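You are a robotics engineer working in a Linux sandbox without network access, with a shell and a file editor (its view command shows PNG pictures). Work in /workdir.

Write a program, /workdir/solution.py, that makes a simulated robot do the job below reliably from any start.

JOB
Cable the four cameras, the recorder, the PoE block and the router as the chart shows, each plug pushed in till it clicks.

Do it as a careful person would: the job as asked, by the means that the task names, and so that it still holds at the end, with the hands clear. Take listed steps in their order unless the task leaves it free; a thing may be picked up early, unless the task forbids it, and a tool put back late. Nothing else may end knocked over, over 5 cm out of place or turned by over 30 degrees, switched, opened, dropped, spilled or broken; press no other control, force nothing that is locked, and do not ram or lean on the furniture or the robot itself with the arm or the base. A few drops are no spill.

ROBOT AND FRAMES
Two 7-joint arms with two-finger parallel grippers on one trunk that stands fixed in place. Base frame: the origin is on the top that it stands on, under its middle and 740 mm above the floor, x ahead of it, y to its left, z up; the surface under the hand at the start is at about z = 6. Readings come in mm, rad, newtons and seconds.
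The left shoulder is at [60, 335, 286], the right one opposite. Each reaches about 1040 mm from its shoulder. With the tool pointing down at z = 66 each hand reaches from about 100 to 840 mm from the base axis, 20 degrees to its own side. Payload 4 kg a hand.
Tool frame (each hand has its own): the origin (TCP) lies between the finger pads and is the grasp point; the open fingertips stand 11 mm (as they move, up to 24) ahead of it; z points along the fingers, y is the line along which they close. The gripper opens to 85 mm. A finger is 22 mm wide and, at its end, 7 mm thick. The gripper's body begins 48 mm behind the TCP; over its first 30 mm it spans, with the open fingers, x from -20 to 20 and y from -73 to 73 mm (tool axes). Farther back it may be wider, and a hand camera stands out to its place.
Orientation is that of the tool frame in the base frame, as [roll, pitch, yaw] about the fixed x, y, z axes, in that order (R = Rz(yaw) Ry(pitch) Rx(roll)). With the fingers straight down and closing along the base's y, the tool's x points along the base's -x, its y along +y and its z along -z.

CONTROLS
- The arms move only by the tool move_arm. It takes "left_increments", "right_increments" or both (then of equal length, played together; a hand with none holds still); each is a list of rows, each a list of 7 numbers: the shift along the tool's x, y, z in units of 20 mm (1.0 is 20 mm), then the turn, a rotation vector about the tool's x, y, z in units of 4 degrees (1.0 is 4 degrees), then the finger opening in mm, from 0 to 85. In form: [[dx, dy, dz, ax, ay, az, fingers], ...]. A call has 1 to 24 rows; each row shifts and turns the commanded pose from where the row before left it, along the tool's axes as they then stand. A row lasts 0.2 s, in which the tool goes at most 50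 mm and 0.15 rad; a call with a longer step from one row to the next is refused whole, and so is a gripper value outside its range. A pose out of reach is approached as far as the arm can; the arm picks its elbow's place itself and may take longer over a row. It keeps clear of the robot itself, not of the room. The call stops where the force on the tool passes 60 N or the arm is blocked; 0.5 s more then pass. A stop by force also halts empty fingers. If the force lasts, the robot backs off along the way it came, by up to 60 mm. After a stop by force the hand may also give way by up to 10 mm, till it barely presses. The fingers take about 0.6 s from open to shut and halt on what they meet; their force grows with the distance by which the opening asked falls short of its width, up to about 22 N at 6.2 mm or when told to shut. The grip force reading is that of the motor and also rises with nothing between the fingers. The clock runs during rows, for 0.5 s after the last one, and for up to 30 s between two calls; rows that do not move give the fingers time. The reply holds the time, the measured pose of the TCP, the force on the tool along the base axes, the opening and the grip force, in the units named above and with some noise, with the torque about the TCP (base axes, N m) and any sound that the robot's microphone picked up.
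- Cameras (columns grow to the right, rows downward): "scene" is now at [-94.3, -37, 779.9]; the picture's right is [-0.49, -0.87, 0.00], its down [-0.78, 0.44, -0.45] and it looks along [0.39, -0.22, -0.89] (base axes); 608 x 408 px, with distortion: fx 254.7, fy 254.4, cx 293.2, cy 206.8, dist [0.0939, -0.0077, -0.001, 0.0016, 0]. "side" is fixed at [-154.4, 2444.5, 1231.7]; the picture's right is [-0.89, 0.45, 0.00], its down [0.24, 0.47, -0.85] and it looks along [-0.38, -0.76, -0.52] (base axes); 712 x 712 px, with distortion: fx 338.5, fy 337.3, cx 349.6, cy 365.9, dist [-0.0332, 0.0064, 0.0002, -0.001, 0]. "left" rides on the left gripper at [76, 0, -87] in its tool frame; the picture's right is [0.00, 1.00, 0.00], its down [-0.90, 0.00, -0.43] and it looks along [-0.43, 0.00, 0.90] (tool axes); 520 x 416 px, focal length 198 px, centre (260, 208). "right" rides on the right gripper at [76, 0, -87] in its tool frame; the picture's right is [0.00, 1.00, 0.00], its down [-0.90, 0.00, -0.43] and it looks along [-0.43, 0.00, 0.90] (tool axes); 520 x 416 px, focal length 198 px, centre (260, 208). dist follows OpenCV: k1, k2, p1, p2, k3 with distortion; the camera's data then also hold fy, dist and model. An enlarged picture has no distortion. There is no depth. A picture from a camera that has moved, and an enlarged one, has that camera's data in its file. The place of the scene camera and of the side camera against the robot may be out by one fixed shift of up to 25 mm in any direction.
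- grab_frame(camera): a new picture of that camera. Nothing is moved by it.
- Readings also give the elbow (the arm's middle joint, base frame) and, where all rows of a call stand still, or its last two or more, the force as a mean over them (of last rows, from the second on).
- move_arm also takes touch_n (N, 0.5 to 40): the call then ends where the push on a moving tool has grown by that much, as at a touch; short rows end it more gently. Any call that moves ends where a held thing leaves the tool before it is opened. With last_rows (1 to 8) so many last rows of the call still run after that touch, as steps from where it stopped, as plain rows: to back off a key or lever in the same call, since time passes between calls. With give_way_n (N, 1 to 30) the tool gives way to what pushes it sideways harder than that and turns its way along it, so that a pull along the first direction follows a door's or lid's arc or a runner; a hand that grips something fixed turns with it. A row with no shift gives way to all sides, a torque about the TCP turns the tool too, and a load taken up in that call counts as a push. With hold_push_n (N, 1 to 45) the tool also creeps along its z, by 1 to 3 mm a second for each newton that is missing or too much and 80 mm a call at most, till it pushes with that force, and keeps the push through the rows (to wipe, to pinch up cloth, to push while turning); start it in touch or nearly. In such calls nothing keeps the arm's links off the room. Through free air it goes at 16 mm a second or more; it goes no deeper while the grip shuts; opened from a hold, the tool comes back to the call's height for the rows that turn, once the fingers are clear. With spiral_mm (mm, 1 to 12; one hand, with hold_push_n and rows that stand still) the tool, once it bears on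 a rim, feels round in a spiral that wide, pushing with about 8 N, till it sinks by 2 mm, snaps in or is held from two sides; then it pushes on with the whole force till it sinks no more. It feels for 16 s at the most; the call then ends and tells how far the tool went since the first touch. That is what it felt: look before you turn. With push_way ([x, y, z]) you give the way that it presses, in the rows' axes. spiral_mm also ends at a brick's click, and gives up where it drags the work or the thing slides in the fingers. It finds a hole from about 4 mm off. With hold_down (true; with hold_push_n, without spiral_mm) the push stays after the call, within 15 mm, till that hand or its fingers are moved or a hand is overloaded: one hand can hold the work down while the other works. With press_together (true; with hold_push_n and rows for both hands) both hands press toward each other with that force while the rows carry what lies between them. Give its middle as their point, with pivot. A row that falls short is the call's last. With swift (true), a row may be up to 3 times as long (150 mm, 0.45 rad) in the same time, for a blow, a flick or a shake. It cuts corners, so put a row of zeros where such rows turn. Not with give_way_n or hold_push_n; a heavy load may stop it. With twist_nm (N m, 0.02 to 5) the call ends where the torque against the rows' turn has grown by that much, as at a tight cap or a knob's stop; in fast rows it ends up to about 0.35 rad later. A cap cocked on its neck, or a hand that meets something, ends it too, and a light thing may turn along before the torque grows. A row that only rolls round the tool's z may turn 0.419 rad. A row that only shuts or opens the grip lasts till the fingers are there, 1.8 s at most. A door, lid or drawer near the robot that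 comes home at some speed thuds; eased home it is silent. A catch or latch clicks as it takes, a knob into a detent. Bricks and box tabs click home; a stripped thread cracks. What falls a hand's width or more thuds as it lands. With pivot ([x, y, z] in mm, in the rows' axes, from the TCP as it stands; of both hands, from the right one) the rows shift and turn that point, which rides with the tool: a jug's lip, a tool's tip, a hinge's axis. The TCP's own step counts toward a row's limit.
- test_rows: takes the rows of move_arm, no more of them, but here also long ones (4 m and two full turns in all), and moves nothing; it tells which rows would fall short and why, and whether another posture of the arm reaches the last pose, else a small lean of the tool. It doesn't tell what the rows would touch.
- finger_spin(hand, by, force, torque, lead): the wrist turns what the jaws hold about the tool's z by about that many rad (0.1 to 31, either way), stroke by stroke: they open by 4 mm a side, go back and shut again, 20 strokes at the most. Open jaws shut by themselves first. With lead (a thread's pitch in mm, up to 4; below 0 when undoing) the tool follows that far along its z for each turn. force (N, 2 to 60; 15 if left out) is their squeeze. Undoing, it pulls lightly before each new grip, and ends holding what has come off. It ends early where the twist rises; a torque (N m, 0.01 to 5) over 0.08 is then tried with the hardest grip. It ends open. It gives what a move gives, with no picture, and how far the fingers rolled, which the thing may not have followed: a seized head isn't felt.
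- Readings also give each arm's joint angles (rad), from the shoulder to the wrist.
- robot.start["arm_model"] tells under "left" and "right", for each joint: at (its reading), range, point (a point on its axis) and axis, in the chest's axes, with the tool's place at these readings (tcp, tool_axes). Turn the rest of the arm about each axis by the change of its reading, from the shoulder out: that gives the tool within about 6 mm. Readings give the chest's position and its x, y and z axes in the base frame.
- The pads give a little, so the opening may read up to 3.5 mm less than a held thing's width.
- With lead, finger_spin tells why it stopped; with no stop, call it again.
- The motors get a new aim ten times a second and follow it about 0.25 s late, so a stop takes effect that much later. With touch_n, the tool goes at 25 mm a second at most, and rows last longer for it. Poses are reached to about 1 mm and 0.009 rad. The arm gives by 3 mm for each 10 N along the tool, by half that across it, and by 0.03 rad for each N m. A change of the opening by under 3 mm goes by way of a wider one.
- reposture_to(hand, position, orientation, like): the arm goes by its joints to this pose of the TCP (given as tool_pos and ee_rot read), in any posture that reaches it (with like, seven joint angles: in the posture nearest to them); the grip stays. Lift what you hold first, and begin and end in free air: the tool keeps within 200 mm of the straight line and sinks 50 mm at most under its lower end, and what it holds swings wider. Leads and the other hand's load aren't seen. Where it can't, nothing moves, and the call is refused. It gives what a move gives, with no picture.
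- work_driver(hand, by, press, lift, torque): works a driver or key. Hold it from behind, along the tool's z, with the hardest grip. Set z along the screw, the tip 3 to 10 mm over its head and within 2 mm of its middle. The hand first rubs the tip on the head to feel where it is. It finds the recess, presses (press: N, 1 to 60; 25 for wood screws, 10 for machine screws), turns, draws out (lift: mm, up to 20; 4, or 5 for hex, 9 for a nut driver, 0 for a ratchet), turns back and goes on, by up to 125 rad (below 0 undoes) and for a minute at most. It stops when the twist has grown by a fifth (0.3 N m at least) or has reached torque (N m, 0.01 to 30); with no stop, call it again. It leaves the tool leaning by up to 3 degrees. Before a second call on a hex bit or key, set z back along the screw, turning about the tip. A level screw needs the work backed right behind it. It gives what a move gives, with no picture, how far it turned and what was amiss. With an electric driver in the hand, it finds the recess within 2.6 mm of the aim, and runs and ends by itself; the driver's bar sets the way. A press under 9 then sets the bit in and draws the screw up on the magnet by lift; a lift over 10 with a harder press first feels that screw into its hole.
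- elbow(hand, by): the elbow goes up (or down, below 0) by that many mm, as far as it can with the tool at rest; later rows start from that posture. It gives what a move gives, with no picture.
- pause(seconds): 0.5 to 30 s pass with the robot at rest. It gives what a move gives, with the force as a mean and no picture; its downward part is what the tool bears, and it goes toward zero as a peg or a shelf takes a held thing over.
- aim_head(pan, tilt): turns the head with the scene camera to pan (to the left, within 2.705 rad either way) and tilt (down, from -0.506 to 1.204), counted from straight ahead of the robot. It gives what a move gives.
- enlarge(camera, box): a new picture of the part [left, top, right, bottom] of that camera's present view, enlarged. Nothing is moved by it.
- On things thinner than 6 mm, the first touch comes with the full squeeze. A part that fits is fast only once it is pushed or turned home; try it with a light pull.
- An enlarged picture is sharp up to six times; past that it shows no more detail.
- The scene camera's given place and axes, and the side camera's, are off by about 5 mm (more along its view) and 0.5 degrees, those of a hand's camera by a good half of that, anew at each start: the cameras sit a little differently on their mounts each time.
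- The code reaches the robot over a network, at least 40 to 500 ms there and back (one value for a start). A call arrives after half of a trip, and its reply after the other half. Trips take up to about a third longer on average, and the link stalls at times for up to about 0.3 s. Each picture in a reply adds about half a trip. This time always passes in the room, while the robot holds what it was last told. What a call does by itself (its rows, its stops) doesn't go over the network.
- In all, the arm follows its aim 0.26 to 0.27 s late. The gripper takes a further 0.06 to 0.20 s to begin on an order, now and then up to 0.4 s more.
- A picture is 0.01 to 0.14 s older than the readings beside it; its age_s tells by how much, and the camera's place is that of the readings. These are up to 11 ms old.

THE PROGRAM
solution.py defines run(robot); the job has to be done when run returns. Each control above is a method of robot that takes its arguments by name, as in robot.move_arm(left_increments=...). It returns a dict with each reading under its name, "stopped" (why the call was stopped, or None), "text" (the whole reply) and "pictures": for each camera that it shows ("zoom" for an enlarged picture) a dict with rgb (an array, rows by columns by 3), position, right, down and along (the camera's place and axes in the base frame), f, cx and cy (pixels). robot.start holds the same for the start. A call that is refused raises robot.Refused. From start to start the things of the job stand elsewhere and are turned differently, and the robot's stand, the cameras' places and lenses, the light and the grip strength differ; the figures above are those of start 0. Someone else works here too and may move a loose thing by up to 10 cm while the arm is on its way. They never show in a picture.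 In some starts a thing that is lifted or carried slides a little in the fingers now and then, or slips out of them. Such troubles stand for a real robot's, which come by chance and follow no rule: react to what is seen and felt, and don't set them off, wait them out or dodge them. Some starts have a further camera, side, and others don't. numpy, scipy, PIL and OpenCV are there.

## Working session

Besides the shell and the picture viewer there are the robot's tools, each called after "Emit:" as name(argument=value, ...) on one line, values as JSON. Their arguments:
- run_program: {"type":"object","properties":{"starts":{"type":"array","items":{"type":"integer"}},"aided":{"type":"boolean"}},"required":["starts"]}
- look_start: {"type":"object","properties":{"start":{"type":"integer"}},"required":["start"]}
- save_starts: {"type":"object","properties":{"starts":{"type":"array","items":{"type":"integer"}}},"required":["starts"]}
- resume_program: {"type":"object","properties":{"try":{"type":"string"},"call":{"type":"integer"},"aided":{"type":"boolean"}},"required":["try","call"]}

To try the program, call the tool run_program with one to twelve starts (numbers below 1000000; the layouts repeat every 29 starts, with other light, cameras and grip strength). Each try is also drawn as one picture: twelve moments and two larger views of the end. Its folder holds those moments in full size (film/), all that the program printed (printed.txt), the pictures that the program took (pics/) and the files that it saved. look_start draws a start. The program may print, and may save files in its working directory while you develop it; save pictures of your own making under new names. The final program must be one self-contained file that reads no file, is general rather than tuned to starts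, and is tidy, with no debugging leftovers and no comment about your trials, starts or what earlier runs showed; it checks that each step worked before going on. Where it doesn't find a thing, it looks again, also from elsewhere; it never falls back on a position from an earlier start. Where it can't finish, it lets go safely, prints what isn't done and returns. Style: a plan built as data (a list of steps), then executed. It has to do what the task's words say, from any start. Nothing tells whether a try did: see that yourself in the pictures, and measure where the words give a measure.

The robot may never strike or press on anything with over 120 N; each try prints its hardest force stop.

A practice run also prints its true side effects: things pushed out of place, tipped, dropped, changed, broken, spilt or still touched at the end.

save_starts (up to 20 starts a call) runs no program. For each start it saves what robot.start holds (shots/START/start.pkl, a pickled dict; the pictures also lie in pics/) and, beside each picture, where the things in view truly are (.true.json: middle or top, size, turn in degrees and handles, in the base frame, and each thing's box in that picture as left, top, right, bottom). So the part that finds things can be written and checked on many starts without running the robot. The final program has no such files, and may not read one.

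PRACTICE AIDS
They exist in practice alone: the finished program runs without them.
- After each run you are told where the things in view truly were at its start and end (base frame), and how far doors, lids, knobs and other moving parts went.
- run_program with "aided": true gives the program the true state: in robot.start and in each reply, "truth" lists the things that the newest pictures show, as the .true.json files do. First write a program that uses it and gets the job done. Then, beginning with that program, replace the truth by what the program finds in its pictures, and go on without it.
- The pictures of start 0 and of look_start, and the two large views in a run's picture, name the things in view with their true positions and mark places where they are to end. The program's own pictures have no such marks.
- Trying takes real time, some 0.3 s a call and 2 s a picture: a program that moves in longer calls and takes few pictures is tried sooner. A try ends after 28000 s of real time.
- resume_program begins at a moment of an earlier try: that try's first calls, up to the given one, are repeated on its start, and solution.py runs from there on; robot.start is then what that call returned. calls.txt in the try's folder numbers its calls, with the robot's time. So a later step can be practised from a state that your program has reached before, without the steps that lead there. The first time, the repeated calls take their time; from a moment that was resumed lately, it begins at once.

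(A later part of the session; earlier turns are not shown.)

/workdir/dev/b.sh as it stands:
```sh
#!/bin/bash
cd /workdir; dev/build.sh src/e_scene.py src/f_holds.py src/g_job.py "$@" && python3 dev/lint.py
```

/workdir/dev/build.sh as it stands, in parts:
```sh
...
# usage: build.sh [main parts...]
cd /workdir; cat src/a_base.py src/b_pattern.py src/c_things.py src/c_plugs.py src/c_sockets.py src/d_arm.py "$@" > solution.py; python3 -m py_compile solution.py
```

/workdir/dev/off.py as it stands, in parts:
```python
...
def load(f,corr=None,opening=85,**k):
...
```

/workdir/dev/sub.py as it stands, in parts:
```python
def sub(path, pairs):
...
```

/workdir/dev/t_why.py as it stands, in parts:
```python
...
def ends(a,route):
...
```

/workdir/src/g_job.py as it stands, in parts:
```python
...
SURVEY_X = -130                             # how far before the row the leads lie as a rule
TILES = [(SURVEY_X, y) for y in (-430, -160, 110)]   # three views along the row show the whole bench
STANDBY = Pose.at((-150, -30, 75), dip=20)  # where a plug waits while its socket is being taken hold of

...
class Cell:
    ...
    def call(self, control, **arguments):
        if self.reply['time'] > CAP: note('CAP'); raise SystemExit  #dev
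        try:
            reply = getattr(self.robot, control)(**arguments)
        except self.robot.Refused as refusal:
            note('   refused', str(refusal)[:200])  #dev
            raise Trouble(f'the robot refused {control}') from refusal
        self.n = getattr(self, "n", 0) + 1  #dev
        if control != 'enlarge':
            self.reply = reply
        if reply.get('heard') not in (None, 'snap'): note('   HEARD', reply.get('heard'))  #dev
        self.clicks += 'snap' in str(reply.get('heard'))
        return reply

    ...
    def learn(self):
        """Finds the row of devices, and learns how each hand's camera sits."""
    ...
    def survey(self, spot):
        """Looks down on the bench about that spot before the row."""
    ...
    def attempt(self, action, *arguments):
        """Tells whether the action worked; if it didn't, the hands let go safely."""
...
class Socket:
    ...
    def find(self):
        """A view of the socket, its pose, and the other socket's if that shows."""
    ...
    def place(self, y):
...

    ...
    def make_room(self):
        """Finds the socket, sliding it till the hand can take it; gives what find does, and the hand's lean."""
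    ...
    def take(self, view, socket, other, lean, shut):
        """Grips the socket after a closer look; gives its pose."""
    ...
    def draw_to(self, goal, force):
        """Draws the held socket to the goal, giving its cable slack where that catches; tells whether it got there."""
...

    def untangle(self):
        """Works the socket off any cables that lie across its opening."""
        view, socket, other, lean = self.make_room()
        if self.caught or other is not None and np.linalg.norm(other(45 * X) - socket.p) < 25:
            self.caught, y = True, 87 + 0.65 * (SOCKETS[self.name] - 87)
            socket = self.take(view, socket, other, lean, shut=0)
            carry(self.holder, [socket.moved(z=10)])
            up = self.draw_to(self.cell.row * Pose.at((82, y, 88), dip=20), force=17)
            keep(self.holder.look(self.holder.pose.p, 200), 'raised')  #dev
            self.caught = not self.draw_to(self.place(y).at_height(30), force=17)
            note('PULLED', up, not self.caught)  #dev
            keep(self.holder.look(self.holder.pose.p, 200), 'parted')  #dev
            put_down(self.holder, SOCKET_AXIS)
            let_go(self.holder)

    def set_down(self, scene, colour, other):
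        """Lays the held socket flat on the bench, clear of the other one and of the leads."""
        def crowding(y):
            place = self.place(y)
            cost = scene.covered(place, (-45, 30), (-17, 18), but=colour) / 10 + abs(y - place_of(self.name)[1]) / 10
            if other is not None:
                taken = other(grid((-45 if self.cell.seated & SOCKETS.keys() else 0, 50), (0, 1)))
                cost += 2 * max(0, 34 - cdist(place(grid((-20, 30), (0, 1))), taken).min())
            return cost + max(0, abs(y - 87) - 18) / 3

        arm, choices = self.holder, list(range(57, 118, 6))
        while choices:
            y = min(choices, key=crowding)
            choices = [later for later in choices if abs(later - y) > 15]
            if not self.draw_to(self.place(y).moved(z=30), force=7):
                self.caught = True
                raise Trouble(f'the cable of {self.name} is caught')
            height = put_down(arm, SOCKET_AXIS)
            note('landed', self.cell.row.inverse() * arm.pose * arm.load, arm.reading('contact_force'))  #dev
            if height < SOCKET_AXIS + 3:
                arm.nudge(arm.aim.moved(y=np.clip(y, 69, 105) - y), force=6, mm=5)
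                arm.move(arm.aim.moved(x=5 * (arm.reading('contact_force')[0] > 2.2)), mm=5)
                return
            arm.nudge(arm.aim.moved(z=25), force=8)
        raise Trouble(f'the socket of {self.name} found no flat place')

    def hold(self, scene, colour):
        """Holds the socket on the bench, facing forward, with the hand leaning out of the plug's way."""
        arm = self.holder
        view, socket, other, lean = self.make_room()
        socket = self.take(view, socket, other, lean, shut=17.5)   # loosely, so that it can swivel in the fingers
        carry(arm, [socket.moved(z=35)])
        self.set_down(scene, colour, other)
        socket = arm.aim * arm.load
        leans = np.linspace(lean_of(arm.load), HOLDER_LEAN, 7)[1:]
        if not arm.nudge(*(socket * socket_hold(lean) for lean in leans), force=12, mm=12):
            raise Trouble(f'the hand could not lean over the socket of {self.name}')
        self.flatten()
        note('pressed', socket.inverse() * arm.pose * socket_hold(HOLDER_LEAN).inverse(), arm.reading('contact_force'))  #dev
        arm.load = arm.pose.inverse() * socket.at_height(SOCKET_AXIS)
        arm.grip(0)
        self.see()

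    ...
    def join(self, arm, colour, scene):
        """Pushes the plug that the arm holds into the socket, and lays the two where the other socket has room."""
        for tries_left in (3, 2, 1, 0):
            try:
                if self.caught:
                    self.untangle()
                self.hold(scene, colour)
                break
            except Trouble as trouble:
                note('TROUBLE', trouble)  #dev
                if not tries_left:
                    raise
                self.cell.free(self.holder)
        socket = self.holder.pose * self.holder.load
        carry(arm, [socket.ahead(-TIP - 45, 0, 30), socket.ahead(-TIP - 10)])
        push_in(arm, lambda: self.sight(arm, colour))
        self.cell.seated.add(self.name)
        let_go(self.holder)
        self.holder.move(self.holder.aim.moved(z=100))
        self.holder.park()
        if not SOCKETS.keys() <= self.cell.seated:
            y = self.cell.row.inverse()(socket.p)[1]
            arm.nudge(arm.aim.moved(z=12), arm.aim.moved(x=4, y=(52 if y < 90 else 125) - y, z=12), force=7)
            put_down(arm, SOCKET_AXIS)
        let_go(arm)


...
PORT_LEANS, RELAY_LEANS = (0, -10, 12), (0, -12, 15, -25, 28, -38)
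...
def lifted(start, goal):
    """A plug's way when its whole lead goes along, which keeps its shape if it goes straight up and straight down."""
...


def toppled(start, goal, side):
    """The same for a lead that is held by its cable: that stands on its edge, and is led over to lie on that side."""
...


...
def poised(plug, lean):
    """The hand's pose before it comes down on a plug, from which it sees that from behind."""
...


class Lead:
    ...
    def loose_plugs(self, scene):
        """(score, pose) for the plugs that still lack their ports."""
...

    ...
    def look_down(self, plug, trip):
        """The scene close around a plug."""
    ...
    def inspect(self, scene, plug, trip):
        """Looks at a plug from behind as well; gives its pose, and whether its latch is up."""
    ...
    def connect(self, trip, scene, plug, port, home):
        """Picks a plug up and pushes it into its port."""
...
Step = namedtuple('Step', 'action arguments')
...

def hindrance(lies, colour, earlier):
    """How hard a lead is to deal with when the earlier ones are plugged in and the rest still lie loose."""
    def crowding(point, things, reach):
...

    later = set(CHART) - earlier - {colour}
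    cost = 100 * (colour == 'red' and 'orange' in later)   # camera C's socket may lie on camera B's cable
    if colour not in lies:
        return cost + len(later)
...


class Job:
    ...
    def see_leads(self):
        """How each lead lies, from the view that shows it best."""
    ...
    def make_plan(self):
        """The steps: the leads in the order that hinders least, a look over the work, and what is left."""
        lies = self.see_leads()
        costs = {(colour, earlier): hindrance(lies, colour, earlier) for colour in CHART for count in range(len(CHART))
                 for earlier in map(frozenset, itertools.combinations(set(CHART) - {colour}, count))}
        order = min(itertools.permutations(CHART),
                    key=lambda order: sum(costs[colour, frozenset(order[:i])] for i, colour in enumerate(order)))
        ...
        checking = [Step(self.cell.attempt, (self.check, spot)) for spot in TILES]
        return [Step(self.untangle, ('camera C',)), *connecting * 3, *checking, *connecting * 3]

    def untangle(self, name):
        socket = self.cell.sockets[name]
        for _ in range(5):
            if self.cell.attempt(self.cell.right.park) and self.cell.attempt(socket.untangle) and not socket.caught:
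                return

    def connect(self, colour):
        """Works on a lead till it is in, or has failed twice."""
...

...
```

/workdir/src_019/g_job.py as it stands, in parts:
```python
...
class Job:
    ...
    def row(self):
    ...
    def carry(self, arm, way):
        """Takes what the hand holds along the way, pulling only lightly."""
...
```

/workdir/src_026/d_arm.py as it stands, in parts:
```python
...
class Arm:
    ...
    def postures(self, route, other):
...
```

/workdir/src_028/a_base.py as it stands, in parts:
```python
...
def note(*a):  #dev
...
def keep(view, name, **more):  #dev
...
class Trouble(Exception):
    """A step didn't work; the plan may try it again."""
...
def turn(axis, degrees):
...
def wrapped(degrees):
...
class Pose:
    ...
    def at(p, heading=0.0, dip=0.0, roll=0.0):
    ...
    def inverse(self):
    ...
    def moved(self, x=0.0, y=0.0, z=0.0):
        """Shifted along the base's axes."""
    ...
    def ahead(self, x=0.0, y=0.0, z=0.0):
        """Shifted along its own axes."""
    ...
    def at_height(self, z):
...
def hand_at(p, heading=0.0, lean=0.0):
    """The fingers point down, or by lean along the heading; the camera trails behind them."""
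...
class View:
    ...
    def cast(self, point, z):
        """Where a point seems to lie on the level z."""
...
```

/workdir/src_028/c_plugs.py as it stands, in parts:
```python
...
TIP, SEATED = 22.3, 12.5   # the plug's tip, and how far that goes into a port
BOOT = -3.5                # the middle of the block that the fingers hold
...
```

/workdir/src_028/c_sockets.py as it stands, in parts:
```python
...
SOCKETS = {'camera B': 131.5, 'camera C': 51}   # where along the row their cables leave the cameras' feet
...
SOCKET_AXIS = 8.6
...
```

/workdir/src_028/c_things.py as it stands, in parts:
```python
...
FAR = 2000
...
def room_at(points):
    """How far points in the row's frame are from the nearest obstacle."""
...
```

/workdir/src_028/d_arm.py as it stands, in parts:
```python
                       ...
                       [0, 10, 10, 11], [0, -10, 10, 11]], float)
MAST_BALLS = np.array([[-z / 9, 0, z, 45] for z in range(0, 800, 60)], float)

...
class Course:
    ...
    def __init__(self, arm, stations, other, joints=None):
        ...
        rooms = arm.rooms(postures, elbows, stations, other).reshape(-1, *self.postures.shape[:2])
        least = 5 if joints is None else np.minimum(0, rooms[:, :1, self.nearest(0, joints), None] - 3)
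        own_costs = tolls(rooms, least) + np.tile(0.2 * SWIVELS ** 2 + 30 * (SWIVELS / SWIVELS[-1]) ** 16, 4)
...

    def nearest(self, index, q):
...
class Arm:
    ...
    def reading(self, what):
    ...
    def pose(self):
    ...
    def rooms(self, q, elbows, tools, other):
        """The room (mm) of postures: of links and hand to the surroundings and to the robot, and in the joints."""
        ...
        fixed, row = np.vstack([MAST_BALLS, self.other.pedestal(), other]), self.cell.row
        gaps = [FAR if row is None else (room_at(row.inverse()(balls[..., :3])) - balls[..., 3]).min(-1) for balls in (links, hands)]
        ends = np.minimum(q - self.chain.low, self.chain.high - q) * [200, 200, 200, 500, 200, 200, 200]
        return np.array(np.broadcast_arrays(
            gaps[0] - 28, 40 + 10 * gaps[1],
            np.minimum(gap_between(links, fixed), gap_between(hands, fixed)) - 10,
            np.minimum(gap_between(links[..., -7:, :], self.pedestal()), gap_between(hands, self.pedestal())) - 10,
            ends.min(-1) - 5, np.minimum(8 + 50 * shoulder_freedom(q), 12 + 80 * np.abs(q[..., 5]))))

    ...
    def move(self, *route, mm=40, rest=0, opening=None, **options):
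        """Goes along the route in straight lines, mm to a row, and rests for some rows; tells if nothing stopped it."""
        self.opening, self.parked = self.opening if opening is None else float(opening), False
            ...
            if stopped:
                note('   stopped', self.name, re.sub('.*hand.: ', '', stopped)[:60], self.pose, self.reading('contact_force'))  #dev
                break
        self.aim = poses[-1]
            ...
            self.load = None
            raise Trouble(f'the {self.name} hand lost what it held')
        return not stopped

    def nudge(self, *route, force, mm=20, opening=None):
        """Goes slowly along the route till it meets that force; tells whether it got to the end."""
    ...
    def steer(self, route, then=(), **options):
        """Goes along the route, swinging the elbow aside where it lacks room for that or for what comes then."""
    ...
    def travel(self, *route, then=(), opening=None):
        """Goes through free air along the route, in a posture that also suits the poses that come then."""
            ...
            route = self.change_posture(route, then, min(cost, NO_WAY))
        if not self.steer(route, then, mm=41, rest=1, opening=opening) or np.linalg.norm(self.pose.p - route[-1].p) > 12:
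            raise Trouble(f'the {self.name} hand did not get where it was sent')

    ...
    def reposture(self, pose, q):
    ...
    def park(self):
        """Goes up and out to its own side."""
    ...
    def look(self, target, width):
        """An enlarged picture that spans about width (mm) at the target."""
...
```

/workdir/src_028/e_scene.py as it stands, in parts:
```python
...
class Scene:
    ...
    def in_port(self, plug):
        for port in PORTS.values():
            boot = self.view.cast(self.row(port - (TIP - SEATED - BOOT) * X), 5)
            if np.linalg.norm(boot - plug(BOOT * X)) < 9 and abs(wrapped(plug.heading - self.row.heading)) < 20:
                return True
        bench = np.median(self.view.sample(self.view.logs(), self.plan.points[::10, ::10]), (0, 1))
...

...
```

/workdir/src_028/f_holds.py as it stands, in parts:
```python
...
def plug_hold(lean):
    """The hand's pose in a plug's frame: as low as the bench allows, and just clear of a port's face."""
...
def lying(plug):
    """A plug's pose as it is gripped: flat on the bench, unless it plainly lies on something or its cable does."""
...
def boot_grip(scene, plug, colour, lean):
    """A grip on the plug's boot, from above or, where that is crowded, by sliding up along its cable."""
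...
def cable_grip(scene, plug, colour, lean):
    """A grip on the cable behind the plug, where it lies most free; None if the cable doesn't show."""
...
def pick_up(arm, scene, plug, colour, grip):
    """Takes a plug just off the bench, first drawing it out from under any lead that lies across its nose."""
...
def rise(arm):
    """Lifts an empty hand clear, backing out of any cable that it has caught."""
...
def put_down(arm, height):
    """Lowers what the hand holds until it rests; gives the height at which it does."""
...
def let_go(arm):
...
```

```bash
cd /workdir; cat > /tmp/e1.py <<'E'
exec(open('dev/sub.py').read())
sub('src/d_arm.py',[
("least = 5 if joints is None else np.minimum(0, rooms[:, :1, self.nearest(0, joints), None] - 3)",
 "least = 5 if joints is None else np.minimum(-10, rooms[:, :1, self.nearest(0, joints), None] - 3)"),
("""        gaps = [FAR if row is None else (room_at(row.inverse()(balls[..., :3])) - balls[..., 3]).min(-1) for balls in (links, hands)]
""","""        gaps = [FAR if row is None else (room_at(row.inverse()(balls[..., :3])) - balls[..., 3] - margin).min(-1)
                for balls, margin in ((links, LINK_MARGINS), (hands, 0))]
"""),
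("            gaps[0] - 28, 40 + 10 * gaps[1],","            gaps[0], 40 + 10 * gaps[1],"),
("            ends.min(-1) - 5, np","            ends.min(-1) - 15, np"),
("MAST_BALLS = ","LINK_MARGINS = np.interp(np.arange(17), (5, 10), (28, 0))   # the elbow's place is less sure than the wrist's\nMAST_BALLS = "),
("""                note('   stopped', self.name, re.sub('.*hand.: ', '', stopped)[:60], self.pose, self.reading('contact_force'))  #dev
""","""                note('   stopped', self.name, re.sub(r'.*hand.: |the |tool |\\(.*?\\)', '', stopped)[:150], self.pose, self.reading('contact_force'))  #dev
"""),
("""            raise Trouble(f'the {self.name} hand lost what it held')
        return not stopped
""","""            raise Trouble(f'the {self.name} hand lost what it held')
        if not stopped and np.linalg.norm(self.pose.p - poses[-1].p) >= 12: note('   SHORT', self.name, poses[-1], self.pose, self.joints)  #dev
        return not stopped and np.linalg.norm(self.pose.p - poses[-1].p) < 12
"""),
("""        if not self.steer(route, then, mm=41, rest=1, opening=opening) or np.linalg.norm(self.pose.p - route[-1].p) > 12:
""","""        if not self.steer(route, then, mm=41, rest=1, opening=opening):
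"""),
('''and rests for some rows; tells if nothing stopped it."""''','''and rests for some rows; tells if it got there."""'''),
])
sub('src/e_scene.py',[
("""            boot = self.view.cast(self.row(port - (TIP - SEATED - BOOT) * X), 5)
            if np.linalg.norm(boot - plug(BOOT * X)) < 9 and abs(wrapped(plug.heading - self.row.heading)) < 20:
""","""            boot = plug.inverse()(self.view.cast(self.row(port - (TIP - SEATED - BOOT) * X), 5)) - BOOT * X
            if -12 < boot[0] < 16 and abs(boot[1]) < 8 and abs(wrapped(plug.heading - self.row.heading)) < 20:
"""),
])
sub('src/g_job.py',[
("""        self.n = getattr(self, "n", 0) + 1  #dev
""","""        self.n = getattr(self, "n", 0) + 1  #dev
        if control != 'enlarge': pickle.dump((self.n, control, arguments, {k: v for k, v in reply.items() if k not in ('pictures', 'truth', 'text', 'arm_model')}), open('trace.pkl', 'ab'))  #dev
"""),
('''    def untangle(self):
        """Works the socket off any cables that lie across its opening."""
        view, socket, other, lean = self.make_room()
        if self.caught or other is not None and np.linalg.norm(other(45 * X) - socket.p) < 25:
            self.caught, y = True, 87 + 0.65 * (SOCKETS[self.name] - 87)
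            socket = self.take(view, socket, other, lean, shut=0)
            carry(self.holder, [socket.moved(z=10)])
            up = self.draw_to(self.cell.row * Pose.at((82, y, 88), dip=20), force=17)
            keep(self.holder.look(self.holder.pose.p, 200), 'raised')  #dev
            self.caught = not self.draw_to(self.place(y).at_height(30), force=17)
            note('PULLED', up, not self.caught)  #dev
            keep(self.holder.look(self.holder.pose.p, 200), 'parted')  #dev
            put_down(self.holder, SOCKET_AXIS)
            let_go(self.holder)

    def set_down(self, scene, colour, other):
''','''    def check_caught(self):
        """A socket that lies right behind the other one has that one's cable in its opening."""
        self.holder.other.park()
        _, socket, other = self.find()
        self.caught = other is not None and np.linalg.norm(other(45 * X) - socket.p) < 25

    def pull_free(self):
        """Works the held socket off a cable that is caught in its opening."""
        y = 87 + 0.65 * (SOCKETS[self.name] - 87)
        up = self.draw_to(self.cell.row * Pose.at((82, y, 88), dip=20), force=17)
        keep(self.holder.look(self.holder.pose.p, 200), 'raised')  #dev
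        self.caught = not self.draw_to(self.place(y).at_height(35), force=17)
        note('PULLED', up, not self.caught)  #dev
        keep(self.holder.look(self.holder.pose.p, 200), 'parted')  #dev

    def set_down(self, scene, colour, other, lift):
'''),
("            if not self.draw_to(self.place(y).moved(z=30), force=7):","            if not self.draw_to(self.place(y).moved(z=lift), force=7):"),
("""        socket = self.take(view, socket, other, lean, shut=17.5)   # loosely, so that it can swivel in the fingers
        carry(arm, [socket.moved(z=35)])
        self.set_down(scene, colour, other)
""","""        socket = self.take(view, socket, other, lean, shut=0 if self.caught else LOOSE)
        lift = 4 if any(socket.caught for socket in self.cell.sockets.values() if socket is not self) else 30
        carry(arm, [socket.moved(z=lift + 2)])
        if self.caught:
            self.pull_free()
        self.set_down(scene, colour, other, lift)
        if arm.opening != LOOSE:
            arm.move(arm.aim.moved(x=4), mm=5)
            arm.grip(LOOSE)
"""),
("""                if self.caught:
                    self.untangle()
""",""),
("""        let_go(self.holder)
        self.holder.move(self.holder.aim.moved(z=100))
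        self.holder.park()
""","""        let_go(self.holder)
        rise(self.holder)
        self.holder.park()
"""),
("STANDBY = ","LOOSE = 17.5                                # an opening at which a held socket can swivel in the fingers\nSTANDBY = "),
("""    cost = 100 * (colour == 'red' and 'orange' in later)   # camera C's socket may lie on camera B's cable
""","""    cost = 100 * (colour == socket_order[1] and socket_order[0] in later)
"""),
("def hindrance(lies, colour, earlier):","def hindrance(lies, socket_order, colour, earlier):"),
("hindrance(lies, colour, earlier) for","hindrance(lies, socket_order, colour, earlier) for"),
("""        lies = self.see_leads()
""","""        lies = self.see_leads()
        self.cell.attempt(self.cell.sockets['camera C'].check_caught)
        socket_order = ('red', 'orange') if self.cell.sockets['camera C'].caught else ('orange', 'red')
"""),
("[Step(self.untangle, ('camera C',)), *connecting * 3,","[*connecting * 3,"),
('''    def untangle(self, name):
        socket = self.cell.sockets[name]
        for _ in range(5):
            if self.cell.attempt(self.cell.right.park) and self.cell.attempt(socket.untangle) and not socket.caught:
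                return

''',''),
])
E
python3 /tmp/e1.py
cat > src/z_exp.py <<'E'


def which(robot):
    for k in range(29):
        s = pickle.load(open(f'/workdir/shots/{k}/start.pkl', 'rb'))
        if np.abs(np.array(s['left_tool_pos']) - robot.start['left_tool_pos']).max() < 2 and np.abs(np.array(s['right_tool_pos']) - robot.start['right_tool_pos']).max() < 2:
            return k


def truth_plugs(cell, colour):
    t = cell.robot.grab_frame(camera='scene').get('truth') or []
    return t


def x1(job):
    cell = job.cell; arm = cell.right
    cell.left.move(hand_at((400, 450, 400)))
    def trial(pose, joint, value, branch):
        Q = arm.chain.postures([pose])[0][0, branch][6:-6]
        q = Q[np.argmin(np.abs(np.abs(Q[:, joint]) - value) + 0.001 * np.abs(np.arange(len(Q)) - len(Q) // 2))]
        try: arm.reposture(pose, q)
        except Trouble: return
        note('TRIAL', joint, value, 'asked', q, 'got', arm.joints)
        arm.move(rest=8); note('  still', arm.joints)
        for dz, mm in ((20, 5), (-20, 5), (40, 20), (-40, 20), (20, 2), (-20, 2)):
            arm.move(arm.aim.moved(z=dz), mm=mm); note('  moved', dz, mm, arm.joints)
    for v in (2.5, 2.65, 2.8, 2.95): trial(hand_at((420, -150, 200)), 6, v, 0)
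    for v in (2.5, 2.7, 2.9): trial(hand_at((420, -250, 200)), 4, v, 1)
    for x in (330, 300, 280, 265): trial(hand_at((x, -335, 150), 50), 3, 2.4, 0)


def free_plug(job, colour, tag):
    cell = job.cell
    t = cell.robot.grab_frame(camera='scene').get('truth')
    pickle.dump((tag, t, cell.row.p), open('truths.pkl', 'ab'))


def grab(job, colour, y):
    lead, cell = job.leads[colour], job.cell
    wide = cell.survey((SURVEY_X, y))
    plugs = lead.loose_plugs(wide)
    note('plugs', [(round(float(s), 2), cell.row.inverse() * p) for s, p in plugs])
    plug = min((p for s, p in plugs), key=lambda p: p.p[1])
    trip = lead.trip(plug, [], [cell.left], RELAY_LEANS)
    scene = lead.look_down(plug, trip)
    plug, up = lead.inspect(scene, plug, trip)
    note('LATCH UP', up)
    return lead, trip, scene, plug


def x2(job):
    cell = job.cell; cell.learn(); arm = cell.left
    lead, trip, scene, plug = grab(job, 'orange', 200)
    goal = cell.row * Pose((-75, 30, 45))
    way = lifted(plug, goal)
    arm.travel(poised(plug, trip.lean), then=[p * plug_hold(trip.lean) for p in way])
    pick_up(arm, scene, plug, 'orange', boot_grip(scene, plug, 'orange', trip.lean))
    carry(arm, way[:3], then=way[3:])
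    other = cell.right
    other.travel(hand_at(cell.row((-110, -170, 170)), 0) * Pose(R=turn(X, 0)), opening=85)
    other.move(Pose(other.aim.p, turn(X, 50) @ other.aim.R))
    def trace(tag):
        r = cell.robot.grab_frame(camera='right')
        keep(other.view(r['pictures']['right']), tag)
        note(tag, 'held', cell.row.inverse() * arm.pose * arm.load, [(k['name'][:6], np.round(cell.row.inverse()(k['centre'])).tolist()) for k in r.get('truth', []) if 'orange patch plug' in k['name']])
    for z in (320, 280, 255, 230, 200, 160, 120, 80, 45):
        carry(arm, [goal.at_height(z)]); trace('straight')
    for dx, dy in ((10, 60), (40, 60)):
        carry(arm, [goal.at_height(320), goal.moved(dx, dy).at_height(320)])
        for z in (250, 200, 160, 120, 80, 45):
            u = (z - 45) / 205
            carry(arm, [goal.moved(dx * u, dy * u).at_height(z)]); trace('slant')


def x2b(job, far):
    cell = job.cell; cell.learn(); arm = cell.left
    y = 200
    for n in range(4):
        lead, trip, scene, plug = grab(job, 'orange', y)
        grip = cable_grip(scene, plug, 'orange', 0)
        start = lying(plug)
        spot = cell.row * Pose((-90, 175, 5))
        over = spot.moved(z=20)
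        way = toppled(start, over, -1) if not far else [*lifted(start, over.ahead(y=-130).at_height(230)), over.ahead(y=-60).at_height(110), over]
        route = [pose * grip.hold for pose in (start.moved(z=45), start, *way, spot)]
        arm.travel(arm.pose.at_height(max(arm.pose.p[2], 110)), route[0].at_height(110), route[0], then=route[1:])
        pick_up(arm, scene, plug, 'orange', grip)
        carry(arm, way[:3], then=way[3:])
        keep(cell.right.look(arm.pose.p - 120 * Z, 2000), 'hang')
        keep(arm.look(arm.pose.p, 500), 'hang')
        carry(arm, way[3:], then=[spot])
        put_down(arm, 5.5); let_go(arm)
        y = 130
    grab(job, 'orange', y)


def x3(job):
    cell = job.cell; cell.learn(); job.see_leads()
    cell.attempt(cell.sockets['camera C'].check_caught)
    note('CAUGHT', cell.sockets['camera C'].caught)
    for colour in ('red', 'orange'):
        job.connect(colour)
    cell.left.other.park(); cell.attempt(cell.sockets['camera C'].find)
    note('END', cell.seated)


CAP = 800
def run(robot):
    k = which(robot); job = Job(robot)
    if k == 6: x1(job)
    elif k == 8: x2(job)
    elif k in (25, 26): x2b(job, k == 26)
    else: x3(job)
E
dev/b.sh src/z_exp.py; python3 - <<'E'
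import pickle,json,glob
f=glob.glob('/workdir/runs/028_start5/011*.pkl')[0]; d=pickle.load(open(f,'rb')); t=d['truth']; print(type(t), str(t)[:500])
import numpy as np
S=[pickle.load(open(f'/workdir/shots/{k}/start.pkl','rb')) for k in range(29)]
A=np.array([[*s['left_tool_pos'],*s['right_tool_pos']] for s in S]); from scipy.spatial.distance import pdist; print(pdist(A).min())
E
grep -n "def things" -A12 dev/lay.py
```

```text
undefined set()
unused defs {'truth_plugs', 'free_plug'}
unknown self/arm attrs set()
unused globals set()
<class 'list'> [{'name': 'white patch lead', 'centre': [113.0, 5.0, 4.0], 'corners': [[67.0, 40.0, 3.0], [68.0, -80.0, 5.0], [199.0, -50.0, 8.0], [136.0, 54.0, 3.0]], 'top_z': 8.0}, {'name': 'first white patch plug', 'centre': [209.0, -68.0, 9.0], 'size': [13.0, 10.0, 45.0], 'yaw': -151.0, 'tilt': 92, 'foot_top_z': [3.0, 16.0]}, {'name': 'second white patch plug', 'centre': [70.0, -102.0, 5.0], 'size': [13.0, 10.0, 45.0], 'yaw': -175.0, 'tilt': 90, 'foot_top_z': [0.0, 10.0]}, {'name': 'red patch lead', 'centre
15.602243428430404
3:def things(s):
4-    T={}
5-    for f in glob.glob(f'/workdir/shots/{s}/pics/*.true.json'):
6-        d=json.load(open(f))
7-        for t in d['things']: T[t['name']]=t
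8-    return T
9-if __name__=='__main__':
10-    T=things(0); print([ (k,T[k].get('centre')) for k in T if 'patch' not in k])
```

Emit:
run_program(starts=[6,8,25,26,4,13,14,17,23], aided=true)

```text
start 6: the program ran to its end; ended at 210 s after 89 calls; force stops 0; side effects: none; picture: runs/029_start6/film.png
truly, at the start (base frame, mm): white patch lead middle [226.0, -86.0, 3.0]; first white patch plug middle [324.0, -44.0, 5.0], turned -92.0 degrees; second white patch plug middle [321.0, -135.0, 5.0], turned -92.0 degrees; red patch lead middle [225.0, -362.0, 3.0]; first red patch plug middle [320.0, -313.0, 5.0], turned -89.0 degrees; second red patch plug middle [323.0, -405.0, 5.0], turned -88.0 degrees; orange patch lead middle [159.0, 145.0, 3.0]; first orange patch plug middle [259.0, 182.0, 5.0], turned -95.0 degrees; second orange patch plug middle [251.0, 90.0, 5.0], turned -95.0 degrees; black patch lead middle [243.0, -585.0, 3.0]; first black patch plug middle [330.0, -523.0, 5.0], turned -80.0 degrees; second black patch plug middle [346.0, -614.0, 5.0], turned -80.0 degrees; purple patch lead middle [183.0, -199.0, 3.0]; first purple patch plug middle [289.0, -188.0, 5.0], turned -110.0 degrees; second purple patch plug middle [258.0, -275.0, 5.0], turned -109.0 degrees; pink patch lead middle [175.0, -413.0, 5.0]
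truly, at the end (base frame, mm): white patch lead middle [226.0, -86.0, 3.0]; first white patch plug middle [324.0, -44.0, 5.0], turned -92.0 degrees; second white patch plug middle [321.0, -135.0, 5.0], turned -92.0 degrees; red patch lead middle [225.0, -362.0, 3.0]; first red patch plug middle [320.0, -313.0, 5.0], turned -89.0 degrees; second red patch plug middle [323.0, -405.0, 5.0], turned -88.0 degrees; orange patch lead middle [159.0, 145.0, 3.0]; first orange patch plug middle [259.0, 182.0, 5.0], turned -95.0 degrees; second orange patch plug middle [251.0, 90.0, 5.0], turned -95.0 degrees; black patch lead middle [243.0, -585.0, 3.0]; first black patch plug middle [330.0, -523.0, 5.0], turned -80.0 degrees; second black patch plug middle [346.0, -614.0, 5.0], turned -80.0 degrees; purple patch lead middle [183.0, -199.0, 3.0]; first purple patch plug middle [289.0, -188.0, 5.0], turned -110.0 degrees; second purple patch plug middle [258.0, -275.0, 5.0], turned -109.0 degrees; pink patch lead middle [175.0, -413.0, 5.0]

start 8: the program ran to its end; ended at 221 s after 108 calls; force stops 0; side effects: rig orange plug b is still touched; picture: runs/029_start8/film.png
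truly, at the start (base frame, mm): white patch lead middle [203.0, -23.0, 3.0]; first white patch plug middle [291.0, 36.0, 5.0], turned -83.0 degrees; second white patch plug middle [304.0, -55.0, 5.0], turned -82.0 degrees; red patch lead middle [238.0, -180.0, 3.0]; first red patch plug middle [332.0, -129.0, 5.0], turned -87.0 degrees; second red patch plug middle [337.0, -220.0, 5.0], turned -86.0 degrees; orange patch lead middle [272.0, 243.0, 3.0]; first orange patch plug middle [364.0, 297.0, 5.0], turned -85.0 degrees; second orange patch plug middle [372.0, 206.0, 5.0], turned -85.0 degrees; black patch lead middle [211.0, -415.0, 5.0]; first black patch plug middle [315.0, -436.0, 5.0], turned -127.0 degrees; second black patch plug middle [260.0, -509.0, 5.0], turned -127.0 degrees; purple patch lead middle [206.0, 23.0, 5.0]; first purple patch plug middle [297.0, 79.0, 5.0], turned -84.0 degrees; second purple patch plug middle [307.0, -14.0, 5.0], turned -85.0 degrees; pink patch lead middle [214.0, -324.0, 5.0]
truly, at the end (base frame, mm): white patch lead middle [203.0, -23.0, 3.0]; first white patch plug middle [291.0, 36.0, 5.0], turned -83.0 degrees; second white patch plug middle [304.0, -55.0, 5.0], turned -82.0 degrees; red patch lead middle [238.0, -180.0, 3.0]; first red patch plug middle [332.0, -129.0, 5.0], turned -87.0 degrees; second red patch plug middle [337.0, -220.0, 5.0], turned -86.0 degrees; orange patch lead middle [237.0, 133.0, 17.0]; first orange patch plug middle [317.0, 222.0, 6.0], turned -65.0 degrees; second orange patch plug middle [339.0, 83.0, 45.0], turned -90.0 degrees; purple patch lead middle [206.0, 23.0, 5.0]; first purple patch plug middle [297.0, 79.0, 5.0], turned -84.0 degrees; second purple patch plug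 middle [307.0, -14.0, 5.0], turned -85.0 degrees; second orange patch plug latch middle [352.0, 83.0, 51.0], turned to -0.0 degrees (shut 0.0, open 8.0); first purple patch plug latch middle [311.0, 81.0, 10.0], turned to -0.0 degrees (shut 0.0, open 8.0); first white patch plug latch middle [305.0, 37.0, 10.0], turned to -0.0 degrees (shut 0.0, open 8.0); second purple patch plug latch middle [320.0, -13.0, 10.0], turned to -0.0 degrees (shut 0.0, open 8.0)
truly, parts that move: second orange patch plug latch turns from 0 (shut) to 8 (open) degrees: -0 at the start, -0 to -0 on the way, -0 at the end; first red patch plug latch turns from 0 (shut) to 8 (open) degrees: -0 at the start, -0 to -0 on the way, -0 at the end; first purple patch plug latch turns from 0 (shut) to 8 (open) degrees: -0 at the start, -0 to -0 on the way, -0 at the end; first white patch plug latch turns from 0 (shut) to 8 (open) degrees: -0 at the start, -0 to -0 on the way, -0 at the end; second purple patch plug latch turns from 0 (shut) to 8 (open) degrees: -0 at the start, -0 to -0 on the way, -0 at the end

start 25: the program crashed; ended at 86 s after 42 calls; force stops 0; side effects: none; picture: runs/029_start25/film.png
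truly, at the start (base frame, mm): white patch lead middle [190.0, 60.0, 3.0]; first white patch plug middle [273.0, 127.0, 5.0], turned -77.0 degrees; second white patch plug middle [294.0, 37.0, 5.0], turned -77.0 degrees; red patch lead middle [221.0, -117.0, 3.0]; first red patch plug middle [310.0, -58.0, 5.0], turned -82.0 degrees; second red patch plug middle [322.0, -149.0, 5.0], turned -82.0 degrees; orange patch lead middle [337.0, 329.0, 3.0]; first orange patch plug middle [443.0, 315.0, 5.0], turned -124.0 degrees; second orange patch plug middle [392.0, 238.0, 5.0], turned -123.0 degrees; black patch lead middle [264.0, -418.0, 3.0]; first black patch plug middle [370.0, -436.0, 5.0], turned -125.0 degrees; second black patch plug middle [315.0, -510.0, 5.0], turned -124.0 degrees; purple patch lead middle [265.0, 16.0, 5.0]; first purple patch plug middle [336.0, 96.0, 5.0], turned -68.0 degrees; second purple patch plug middle [371.0, 10.0, 5.0], turned -68.0 degrees; pink patch lead middle [224.0, -333.0, 5.0]
truly, at the end (base frame, mm): white patch lead middle [190.0, 60.0, 3.0]; first white patch plug middle [273.0, 127.0, 5.0], turned -77.0 degrees; second white patch plug middle [294.0, 37.0, 5.0], turned -77.0 degrees; red patch lead middle [221.0, -117.0, 3.0]; first red patch plug middle [310.0, -58.0, 5.0], turned -82.0 degrees; second red patch plug middle [322.0, -149.0, 5.0], turned -82.0 degrees; orange patch lead middle [337.0, 329.0, 3.0]; first orange patch plug middle [443.0, 315.0, 5.0], turned -124.0 degrees; second orange patch plug middle [392.0, 238.0, 5.0], turned -123.0 degrees; black patch lead middle [264.0, -418.0, 3.0]; first black patch plug middle [370.0, -436.0, 5.0], turned -125.0 degrees; second black patch plug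 middle [315.0, -510.0, 5.0], turned -124.0 degrees; purple patch lead middle [265.0, 16.0, 5.0]; first purple patch plug middle [336.0, 96.0, 5.0], turned -68.0 degrees; second purple patch plug middle [371.0, 10.0, 5.0], turned -68.0 degrees; pink patch lead middle [224.0, -333.0, 5.0]
Traceback (most recent call last):
  File "solution.py", line 2144, in run
    elif k in (25, 26): x2b(job, k == 26)
                        ~~~^^^^^^^^^^^^^^
  File "solution.py", line 2111, in x2b
    lead, trip, scene, plug = grab(job, 'orange', y)
                              ~~~~^^^^^^^^^^^^^^^^^^
  File "solution.py", line 2077, in grab
    scene = lead.look_down(plug, trip)
  File "solution.py", line 1822, in look_down
    arm.travel(arm.pose.at_height(max(arm.pose.p[2], 150)), trip.lookout.at_height(150), trip.lookout, opening=28,
    ~~~~~~~~~~^^^^^^^^^^^^^^^^^^^^^^^^^^^^^^^^^^^^^^^^^^^^^^^^^^^^^^^^^^^^^^^^^^^^^^^^^^^^^^^^^^^^^^^^^^^^^^^^^^^^
  File "solution.py", line 871, in travel
    if not self.steer(route, then, mm=41, rest=1, opening=opening):
           ~~~~~~~~~~^^^^^^^^^^^^^^^^^^^^^^^^^^^^^^^^^^^^^^^^^^^^^
  File "solution.py", line 852, in steer
    raise Trouble(f'the {self.name} arm has no room for its way')
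<run_path>.Trouble: the left arm has no room for its way

start 26: the program ran to its end; ended at 382 s after 154 calls; force stops 0; side effects: none; picture: runs/029_start26/film.png
truly, at the start (base frame, mm): white patch lead middle [273.0, -9.0, 3.0]; first white patch plug middle [371.0, 33.0, 5.0], turned -92.0 degrees; second white patch plug middle [367.0, -59.0, 5.0], turned -92.0 degrees; red patch lead middle [202.0, -150.0, 5.0]; first red patch plug middle [304.0, -119.0, 5.0], turned -99.0 degrees; second red patch plug middle [290.0, -210.0, 5.0], turned -99.0 degrees; orange patch lead middle [293.0, 268.0, 3.0]; first orange patch plug middle [398.0, 287.0, 5.0], turned -105.0 degrees; second orange patch plug middle [374.0, 199.0, 5.0], turned -105.0 degrees; black patch lead middle [191.0, -385.0, 3.0]; first black patch plug middle [296.0, -406.0, 5.0], turned -127.0 degrees; second black patch plug middle [241.0, -480.0, 5.0], turned -127.0 degrees; purple patch lead middle [218.0, 31.0, 5.0]; first purple patch plug middle [309.0, 87.0, 5.0], turned -84.0 degrees; second purple patch plug middle [319.0, -3.0, 5.0], turned -83.0 degrees; pink patch lead middle [225.0, -194.0, 3.0]
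truly, at the end (base frame, mm): white patch lead middle [273.0, -9.0, 3.0]; first white patch plug middle [371.0, 33.0, 5.0], turned -92.0 degrees; second white patch plug middle [367.0, -59.0, 5.0], turned -92.0 degrees; red patch lead middle [202.0, -150.0, 5.0]; first red patch plug middle [304.0, -119.0, 5.0], turned -99.0 degrees; second red patch plug middle [290.0, -210.0, 5.0], turned -99.0 degrees; orange patch lead middle [234.0, 189.0, 3.0]; first orange patch plug middle [326.0, 230.0, 5.0], turned -90.0 degrees; second orange patch plug middle [331.0, 180.0, 5.0], turned -70.0 degrees; black patch lead middle [191.0, -385.0, 3.0]; first black patch plug middle [296.0, -406.0, 5.0], turned -127.0 degrees; second black patch plug middle [241.0, -480.0, 5.0], turned -127.0 degrees; purple patch lead middle [218.0, 31.0, 5.0]; first purple patch plug middle [309.0, 87.0, 5.0], turned -84.0 degrees; second purple patch plug middle [319.0, -3.0, 5.0], turned -83.0 degrees; pink patch lead middle [225.0, -194.0, 3.0]

start 4: the program ran to its end; ended at 674 s after 303 calls; force stops 0; side effects: none; picture: runs/029_start4/film.png
truly, at the start (base frame, mm): white patch lead middle [198.0, -84.0, 5.0]; first white patch plug middle [265.0, -7.0, 5.0], turned -67.0 degrees; second white patch plug middle [301.0, -70.0, 5.0], turned -58.0 degrees; red patch lead middle [267.0, -213.0, 3.0]; first red patch plug middle [372.0, -193.0, 5.0], turned -105.0 degrees; second red patch plug middle [349.0, -282.0, 5.0], turned -105.0 degrees; orange patch lead middle [149.0, 90.0, 3.0]; first orange patch plug middle [249.0, 125.0, 5.0], turned -97.0 degrees; second orange patch plug middle [239.0, 34.0, 5.0], turned -96.0 degrees; black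 patch lead middle [202.0, -536.0, 3.0]; first black patch plug middle [278.0, -461.0, 5.0], turned -71.0 degrees; second black patch plug middle [308.0, -548.0, 5.0], turned -71.0 degrees; purple patch lead middle [267.0, -84.0, 3.0]; first purple patch plug middle [352.0, -18.0, 5.0], turned -78.0 degrees; second purple patch plug middle [369.0, -110.0, 5.0], turned -77.0 degrees; pink patch lead middle [223.0, -410.0, 3.0]
truly, at the end (base frame, mm): white patch lead middle [192.0, -81.0, 5.0]; first white patch plug middle [234.0, 25.0, 5.0], turned -46.0 degrees; second white patch plug middle [301.0, -71.0, 5.0], turned -58.0 degrees; red patch lead middle [321.0, 27.0, 14.0]; first red patch plug middle [428.0, 90.0, 12.0], turned -76.0 degrees; second red patch plug middle [405.0, -29.0, 16.0], turned -90.0 degrees; orange patch lead middle [274.0, -36.0, 10.0]; first orange patch plug middle [308.0, 67.0, 5.0], turned -56.0 degrees; second orange patch plug middle [405.0, -61.0, 16.0], turned -90.0 degrees; black patch lead middle [202.0, -536.0, 3.0]; first black patch plug middle [278.0, -461.0, 5.0], turned -71.0 degrees; second black patch plug middle [308.0, -548.0, 5.0], turned -71.0 degrees; purple patch lead middle [269.0, -86.0, 3.0]; first purple patch plug middle [358.0, -24.0, 5.0], turned -80.0 degrees; second purple patch plug middle [370.0, -110.0, 5.0], turned -77.0 degrees; pink patch lead middle [223.0, -410.0, 3.0]

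start 13: the program ran to its end; ended at 505 s after 211 calls; force stops 0; side effects: none; picture: runs/029_start13/film.png
truly, at the start (base frame, mm): white patch lead middle [121.0, 55.0, 3.0]; first white patch plug middle [210.0, 114.0, 5.0], turned -82.0 degrees; second white patch plug middle [223.0, 23.0, 5.0], turned -82.0 degrees; red patch lead middle [208.0, -147.0, 3.0]; first red patch plug middle [304.0, -100.0, 5.0], turned -90.0 degrees; second red patch plug middle [304.0, -192.0, 5.0], turned -90.0 degrees; orange patch lead middle [146.0, 220.0, 3.0]; first orange patch plug middle [250.0, 242.0, 5.0], turned -104.0 degrees; second orange patch plug middle [228.0, 152.0, 5.0], turned -104.0 degrees; black patch lead middle [213.0, -331.0, 3.0]; first black patch plug middle [319.0, -343.0, 5.0], turned -123.0 degrees; second black patch plug middle [270.0, -421.0, 5.0], turned -122.0 degrees; purple patch lead middle [209.0, -99.0, 6.0]; first purple patch plug middle [303.0, -51.0, 5.0], turned -89.0 degrees; second purple patch plug middle [305.0, -143.0, 5.0], turned -88.0 degrees; pink patch lead middle [140.0, -200.0, 5.0]
truly, at the end (base frame, mm): white patch lead middle [130.0, 68.0, 3.0]; red patch lead middle [272.0, 132.0, 12.0]; first red patch plug middle [379.0, 184.0, 9.0], turned -78.0 degrees; second red patch plug middle [355.0, 71.0, 16.0], turned -90.0 degrees; first orange patch plug middle [195.0, 190.0, 5.0], turned -98.0 degrees; black patch lead middle [213.0, -331.0, 3.0]; first black patch plug middle [319.0, -343.0, 5.0], turned -123.0 degrees; second black patch plug middle [270.0, -421.0, 5.0], turned -122.0 degrees; purple patch lead middle [209.0, -100.0, 5.0]; first purple patch plug middle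 [303.0, -50.0, 5.0], turned -87.0 degrees; second purple patch plug middle [304.0, -144.0, 5.0], turned -88.0 degrees; pink patch lead middle [138.0, -196.0, 3.0]; first pink patch plug middle [220.0, -123.0, 5.0], turned -74.0 degrees; second pink patch plug middle [243.0, -228.0, 5.0], turned -81.0 degrees; second bench bullet lead socket middle [457.0, 202.0, 11.0], turned -61.0 degrees; first bench bullet lead socket middle [411.0, 191.0, 10.0], turned -78.0 degrees

start 14: the program ran to its end; ended at 803 s after 329 calls; force stops 0; side effects: rig cam c socket is still touched; rig orange plug a is still touched; rig cam b socket is still touched; picture: runs/029_start14/film.png
truly, at the start (base frame, mm): white patch lead middle [201.0, 116.0, 3.0]; first white patch plug middle [307.0, 128.0, 5.0], turned -109.0 degrees; second white patch plug middle [277.0, 41.0, 5.0], turned -109.0 degrees; red patch lead middle [222.0, -237.0, 4.0]; first red patch plug middle [287.0, -150.0, 5.0], turned -61.0 degrees; second red patch plug middle [326.0, -231.0, 5.0], turned -61.0 degrees; orange patch lead middle [263.0, 286.0, 3.0]; first orange patch plug middle [358.0, 335.0, 5.0], turned -88.0 degrees; second orange patch plug middle [361.0, 243.0, 5.0], turned -88.0 degrees; black patch lead middle [180.0, -392.0, 3.0]; first black patch plug middle [285.0, -408.0, 5.0], turned -124.0 degrees; second black patch plug middle [234.0, -484.0, 5.0], turned -124.0 degrees; purple patch lead middle [245.0, -14.0, 3.0]; first purple patch plug middle [349.0, 24.0, 5.0], turned -99.0 degrees; second purple patch plug middle [334.0, -67.0, 5.0], turned -99.0 degrees; pink patch lead middle [244.0, -315.0, 6.0]
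truly, at the end (base frame, mm): white patch lead middle [203.0, 117.0, 3.0]; first white patch plug middle [308.0, 125.0, 5.0], turned -112.0 degrees; second white patch plug middle [279.0, 41.0, 5.0], turned -110.0 degrees; red patch lead middle [327.0, 94.0, 10.0]; first red patch plug middle [435.0, 151.0, 8.0], turned -94.0 degrees; second red patch plug middle [405.0, 21.0, 16.0], turned -90.0 degrees; orange patch lead middle [313.0, 54.0, 13.0]; first orange patch plug middle [409.0, 119.0, 6.0], turned -89.0 degrees; second orange patch plug middle [405.0, -11.0, 16.0], turned -90.0 degrees; black patch lead middle [180.0, -392.0, 3.0]; purple patch lead middle [245.0, -14.0, 3.0]; first purple patch plug middle [348.0, 23.0, 5.0], turned -100.0 degrees; second purple patch plug middle [334.0, -67.0, 5.0], turned -99.0 degrees; pink patch lead middle [248.0, -143.0, 3.0]; first pink patch plug middle [343.0, -188.0, 5.0], turned -143.0 degrees; second pink patch plug middle [271.0, -249.0, 5.0], turned -143.0 degrees

start 17: the program ran to its end; ended at 503 s after 239 calls; force stops 0; side effects: none; picture: runs/029_start17/film.png
truly, at the start (base frame, mm): white patch lead middle [149.0, 10.0, 5.0]; first white patch plug middle [255.0, -3.0, 5.0], turned -123.0 degrees; red patch lead middle [198.0, -241.0, 3.0]; first red patch plug middle [293.0, -194.0, 5.0], turned -89.0 degrees; second red patch plug middle [295.0, -286.0, 5.0], turned -89.0 degrees; orange patch lead middle [160.0, 219.0, 3.0]; first orange patch plug middle [265.0, 231.0, 5.0], turned -109.0 degrees; second orange patch plug middle [235.0, 144.0, 5.0], turned -109.0 degrees; purple patch lead middle [186.0, -83.0, 3.0]; first purple patch plug middle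 [289.0, -54.0, 5.0], turned -100.0 degrees; second purple patch plug middle [273.0, -144.0, 5.0], turned -100.0 degrees; pink patch lead middle [166.0, -408.0, 5.0]; first bench bullet lead socket middle [486.0, 92.0, 10.0], turned -92.0 degrees; second bench bullet lead socket middle [533.0, 95.0, 10.0], turned -79.0 degrees; second bench bullet lead middle [552.0, 70.0, 12.0]; first bench bullet lead middle [540.0, 110.0, 4.0]
truly, at the end (base frame, mm): white patch lead middle [149.0, 10.0, 5.0]; first white patch plug middle [255.0, -4.0, 5.0], turned -123.0 degrees; red patch lead middle [276.0, 38.0, 14.0]; first red patch plug middle [385.0, 96.0, 27.0], turned -88.0 degrees; second red patch plug middle [355.0, -29.0, 16.0], turned -90.0 degrees; orange patch lead middle [160.0, 219.0, 3.0]; first orange patch plug middle [265.0, 231.0, 5.0], turned -109.0 degrees; second orange patch plug middle [235.0, 144.0, 5.0], turned -109.0 degrees; black patch lead middle [104.0, -451.0, 3.0]; first black patch plug middle [198.0, -400.0, 5.0], turned -87.0 degrees; second black patch plug middle [203.0, -492.0, 5.0], turned -87.0 degrees; purple patch lead middle [186.0, -83.0, 3.0]; first purple patch plug middle [289.0, -54.0, 5.0], turned -100.0 degrees; second purple patch plug middle [273.0, -144.0, 5.0], turned -100.0 degrees; pink patch lead middle [166.0, -408.0, 5.0]; first pink patch plug middle [243.0, -333.0, 5.0], turned -71.0 degrees
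truly, parts that move: first purple patch plug latch turns from 0 (shut) to 8 (open) degrees: -0 at the start, -0 to -0 on the way, -0 at the end; first white patch plug latch turns from 0 (shut) to 8 (open) degrees: -0 at the start, -0 to -0 on the way, -0 at the end; second purple patch plug latch turns from 0 (shut) to 8 (open) degrees: -0 at the start, -0 to -0 on the way, -0 at the end; first red patch plug latch turns from 0 (shut) to 8 (open) degrees: -0 at the start, -0 to 7.3 on the way, -0 at the end; second red patch plug latch turns from 0 (shut) to 8 (open) degrees: -0 at the start, -0 to -0 on the way, -0 at the end; first orange patch plug latch turns from 0 (shut) to 8 (open) degrees: -0 at the start, -0 to -0 on the way, -0 at the end; second orange patch plug latch turns from 0 (shut) to 8 (open) degrees: -0 at the start, -0 to -0 on the way, -0 at the end; second white patch plug latch turns from 0 (shut) to 8 (open) degrees: -0 at the start, -0 to -0 on the way, -0 at the end

start 23: the program ran to its end; ended at 801 s after 355 calls; force stops 0; side effects: rig cam c socket is still touched; rig orange plug a is still touched; picture: runs/029_start23/film.png
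truly, at the start (base frame, mm): white patch lead middle [203.0, 107.0, 3.0]; first white patch plug middle [299.0, 155.0, 5.0], turned -89.0 degrees; second white patch plug middle [300.0, 63.0, 5.0], turned -89.0 degrees; red patch lead middle [189.0, -78.0, 3.0]; first red patch plug middle [286.0, -34.0, 5.0], turned -91.0 degrees; second red patch plug middle [284.0, -126.0, 5.0], turned -91.0 degrees; orange patch lead middle [219.0, 356.0, 3.0]; first orange patch plug middle [316.0, 400.0, 5.0], turned -91.0 degrees; second orange patch plug middle [314.0, 308.0, 5.0], turned -91.0 degrees; black patch lead middle [209.0, -391.0, 3.0]; first black patch plug middle [291.0, -324.0, 5.0], turned -77.0 degrees; second black patch plug middle [313.0, -413.0, 5.0], turned -77.0 degrees; purple patch lead middle [220.0, 49.0, 5.0]; first purple patch plug middle [312.0, 104.0, 5.0], turned -85.0 degrees; second purple patch plug middle [318.0, 12.0, 5.0], turned -84.0 degrees; pink patch lead middle [172.0, -184.0, 3.0]
truly, at the end (base frame, mm): white patch lead middle [203.0, 107.0, 3.0]; first white patch plug middle [299.0, 155.0, 5.0], turned -89.0 degrees; second white patch plug middle [300.0, 62.0, 5.0], turned -89.0 degrees; red patch lead middle [325.0, 181.0, 9.0]; first red patch plug middle [434.0, 230.0, 9.0], turned -92.0 degrees; second red patch plug middle [405.0, 121.0, 16.0], turned -90.0 degrees; orange patch lead middle [258.0, 81.0, 43.0]; first orange patch plug middle [265.0, 124.0, 75.0], turned -90.0 degrees; second orange patch plug middle [405.0, 89.0, 16.0], turned -90.0 degrees; black patch lead middle [209.0, -391.0, 3.0]; purple patch lead middle [219.0, 49.0, 5.0]; first purple patch plug middle [312.0, 104.0, 5.0], turned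 -85.0 degrees; second purple patch plug middle [318.0, 12.0, 5.0], turned -84.0 degrees; second bench bullet lead socket middle [516.0, 215.0, 75.0], turned -90.0 degrees; first orange patch plug latch middle [279.0, 124.0, 75.0], turned to -0.0 degrees (shut 0.0, open 8.0); second bench bullet lead middle [558.0, 198.0, 32.0]
truly, parts that move: first orange patch plug latch turns from 0 (shut) to 8 (open) degrees: -0 at the start, -0 to -0 on the way, -0 at the end
```

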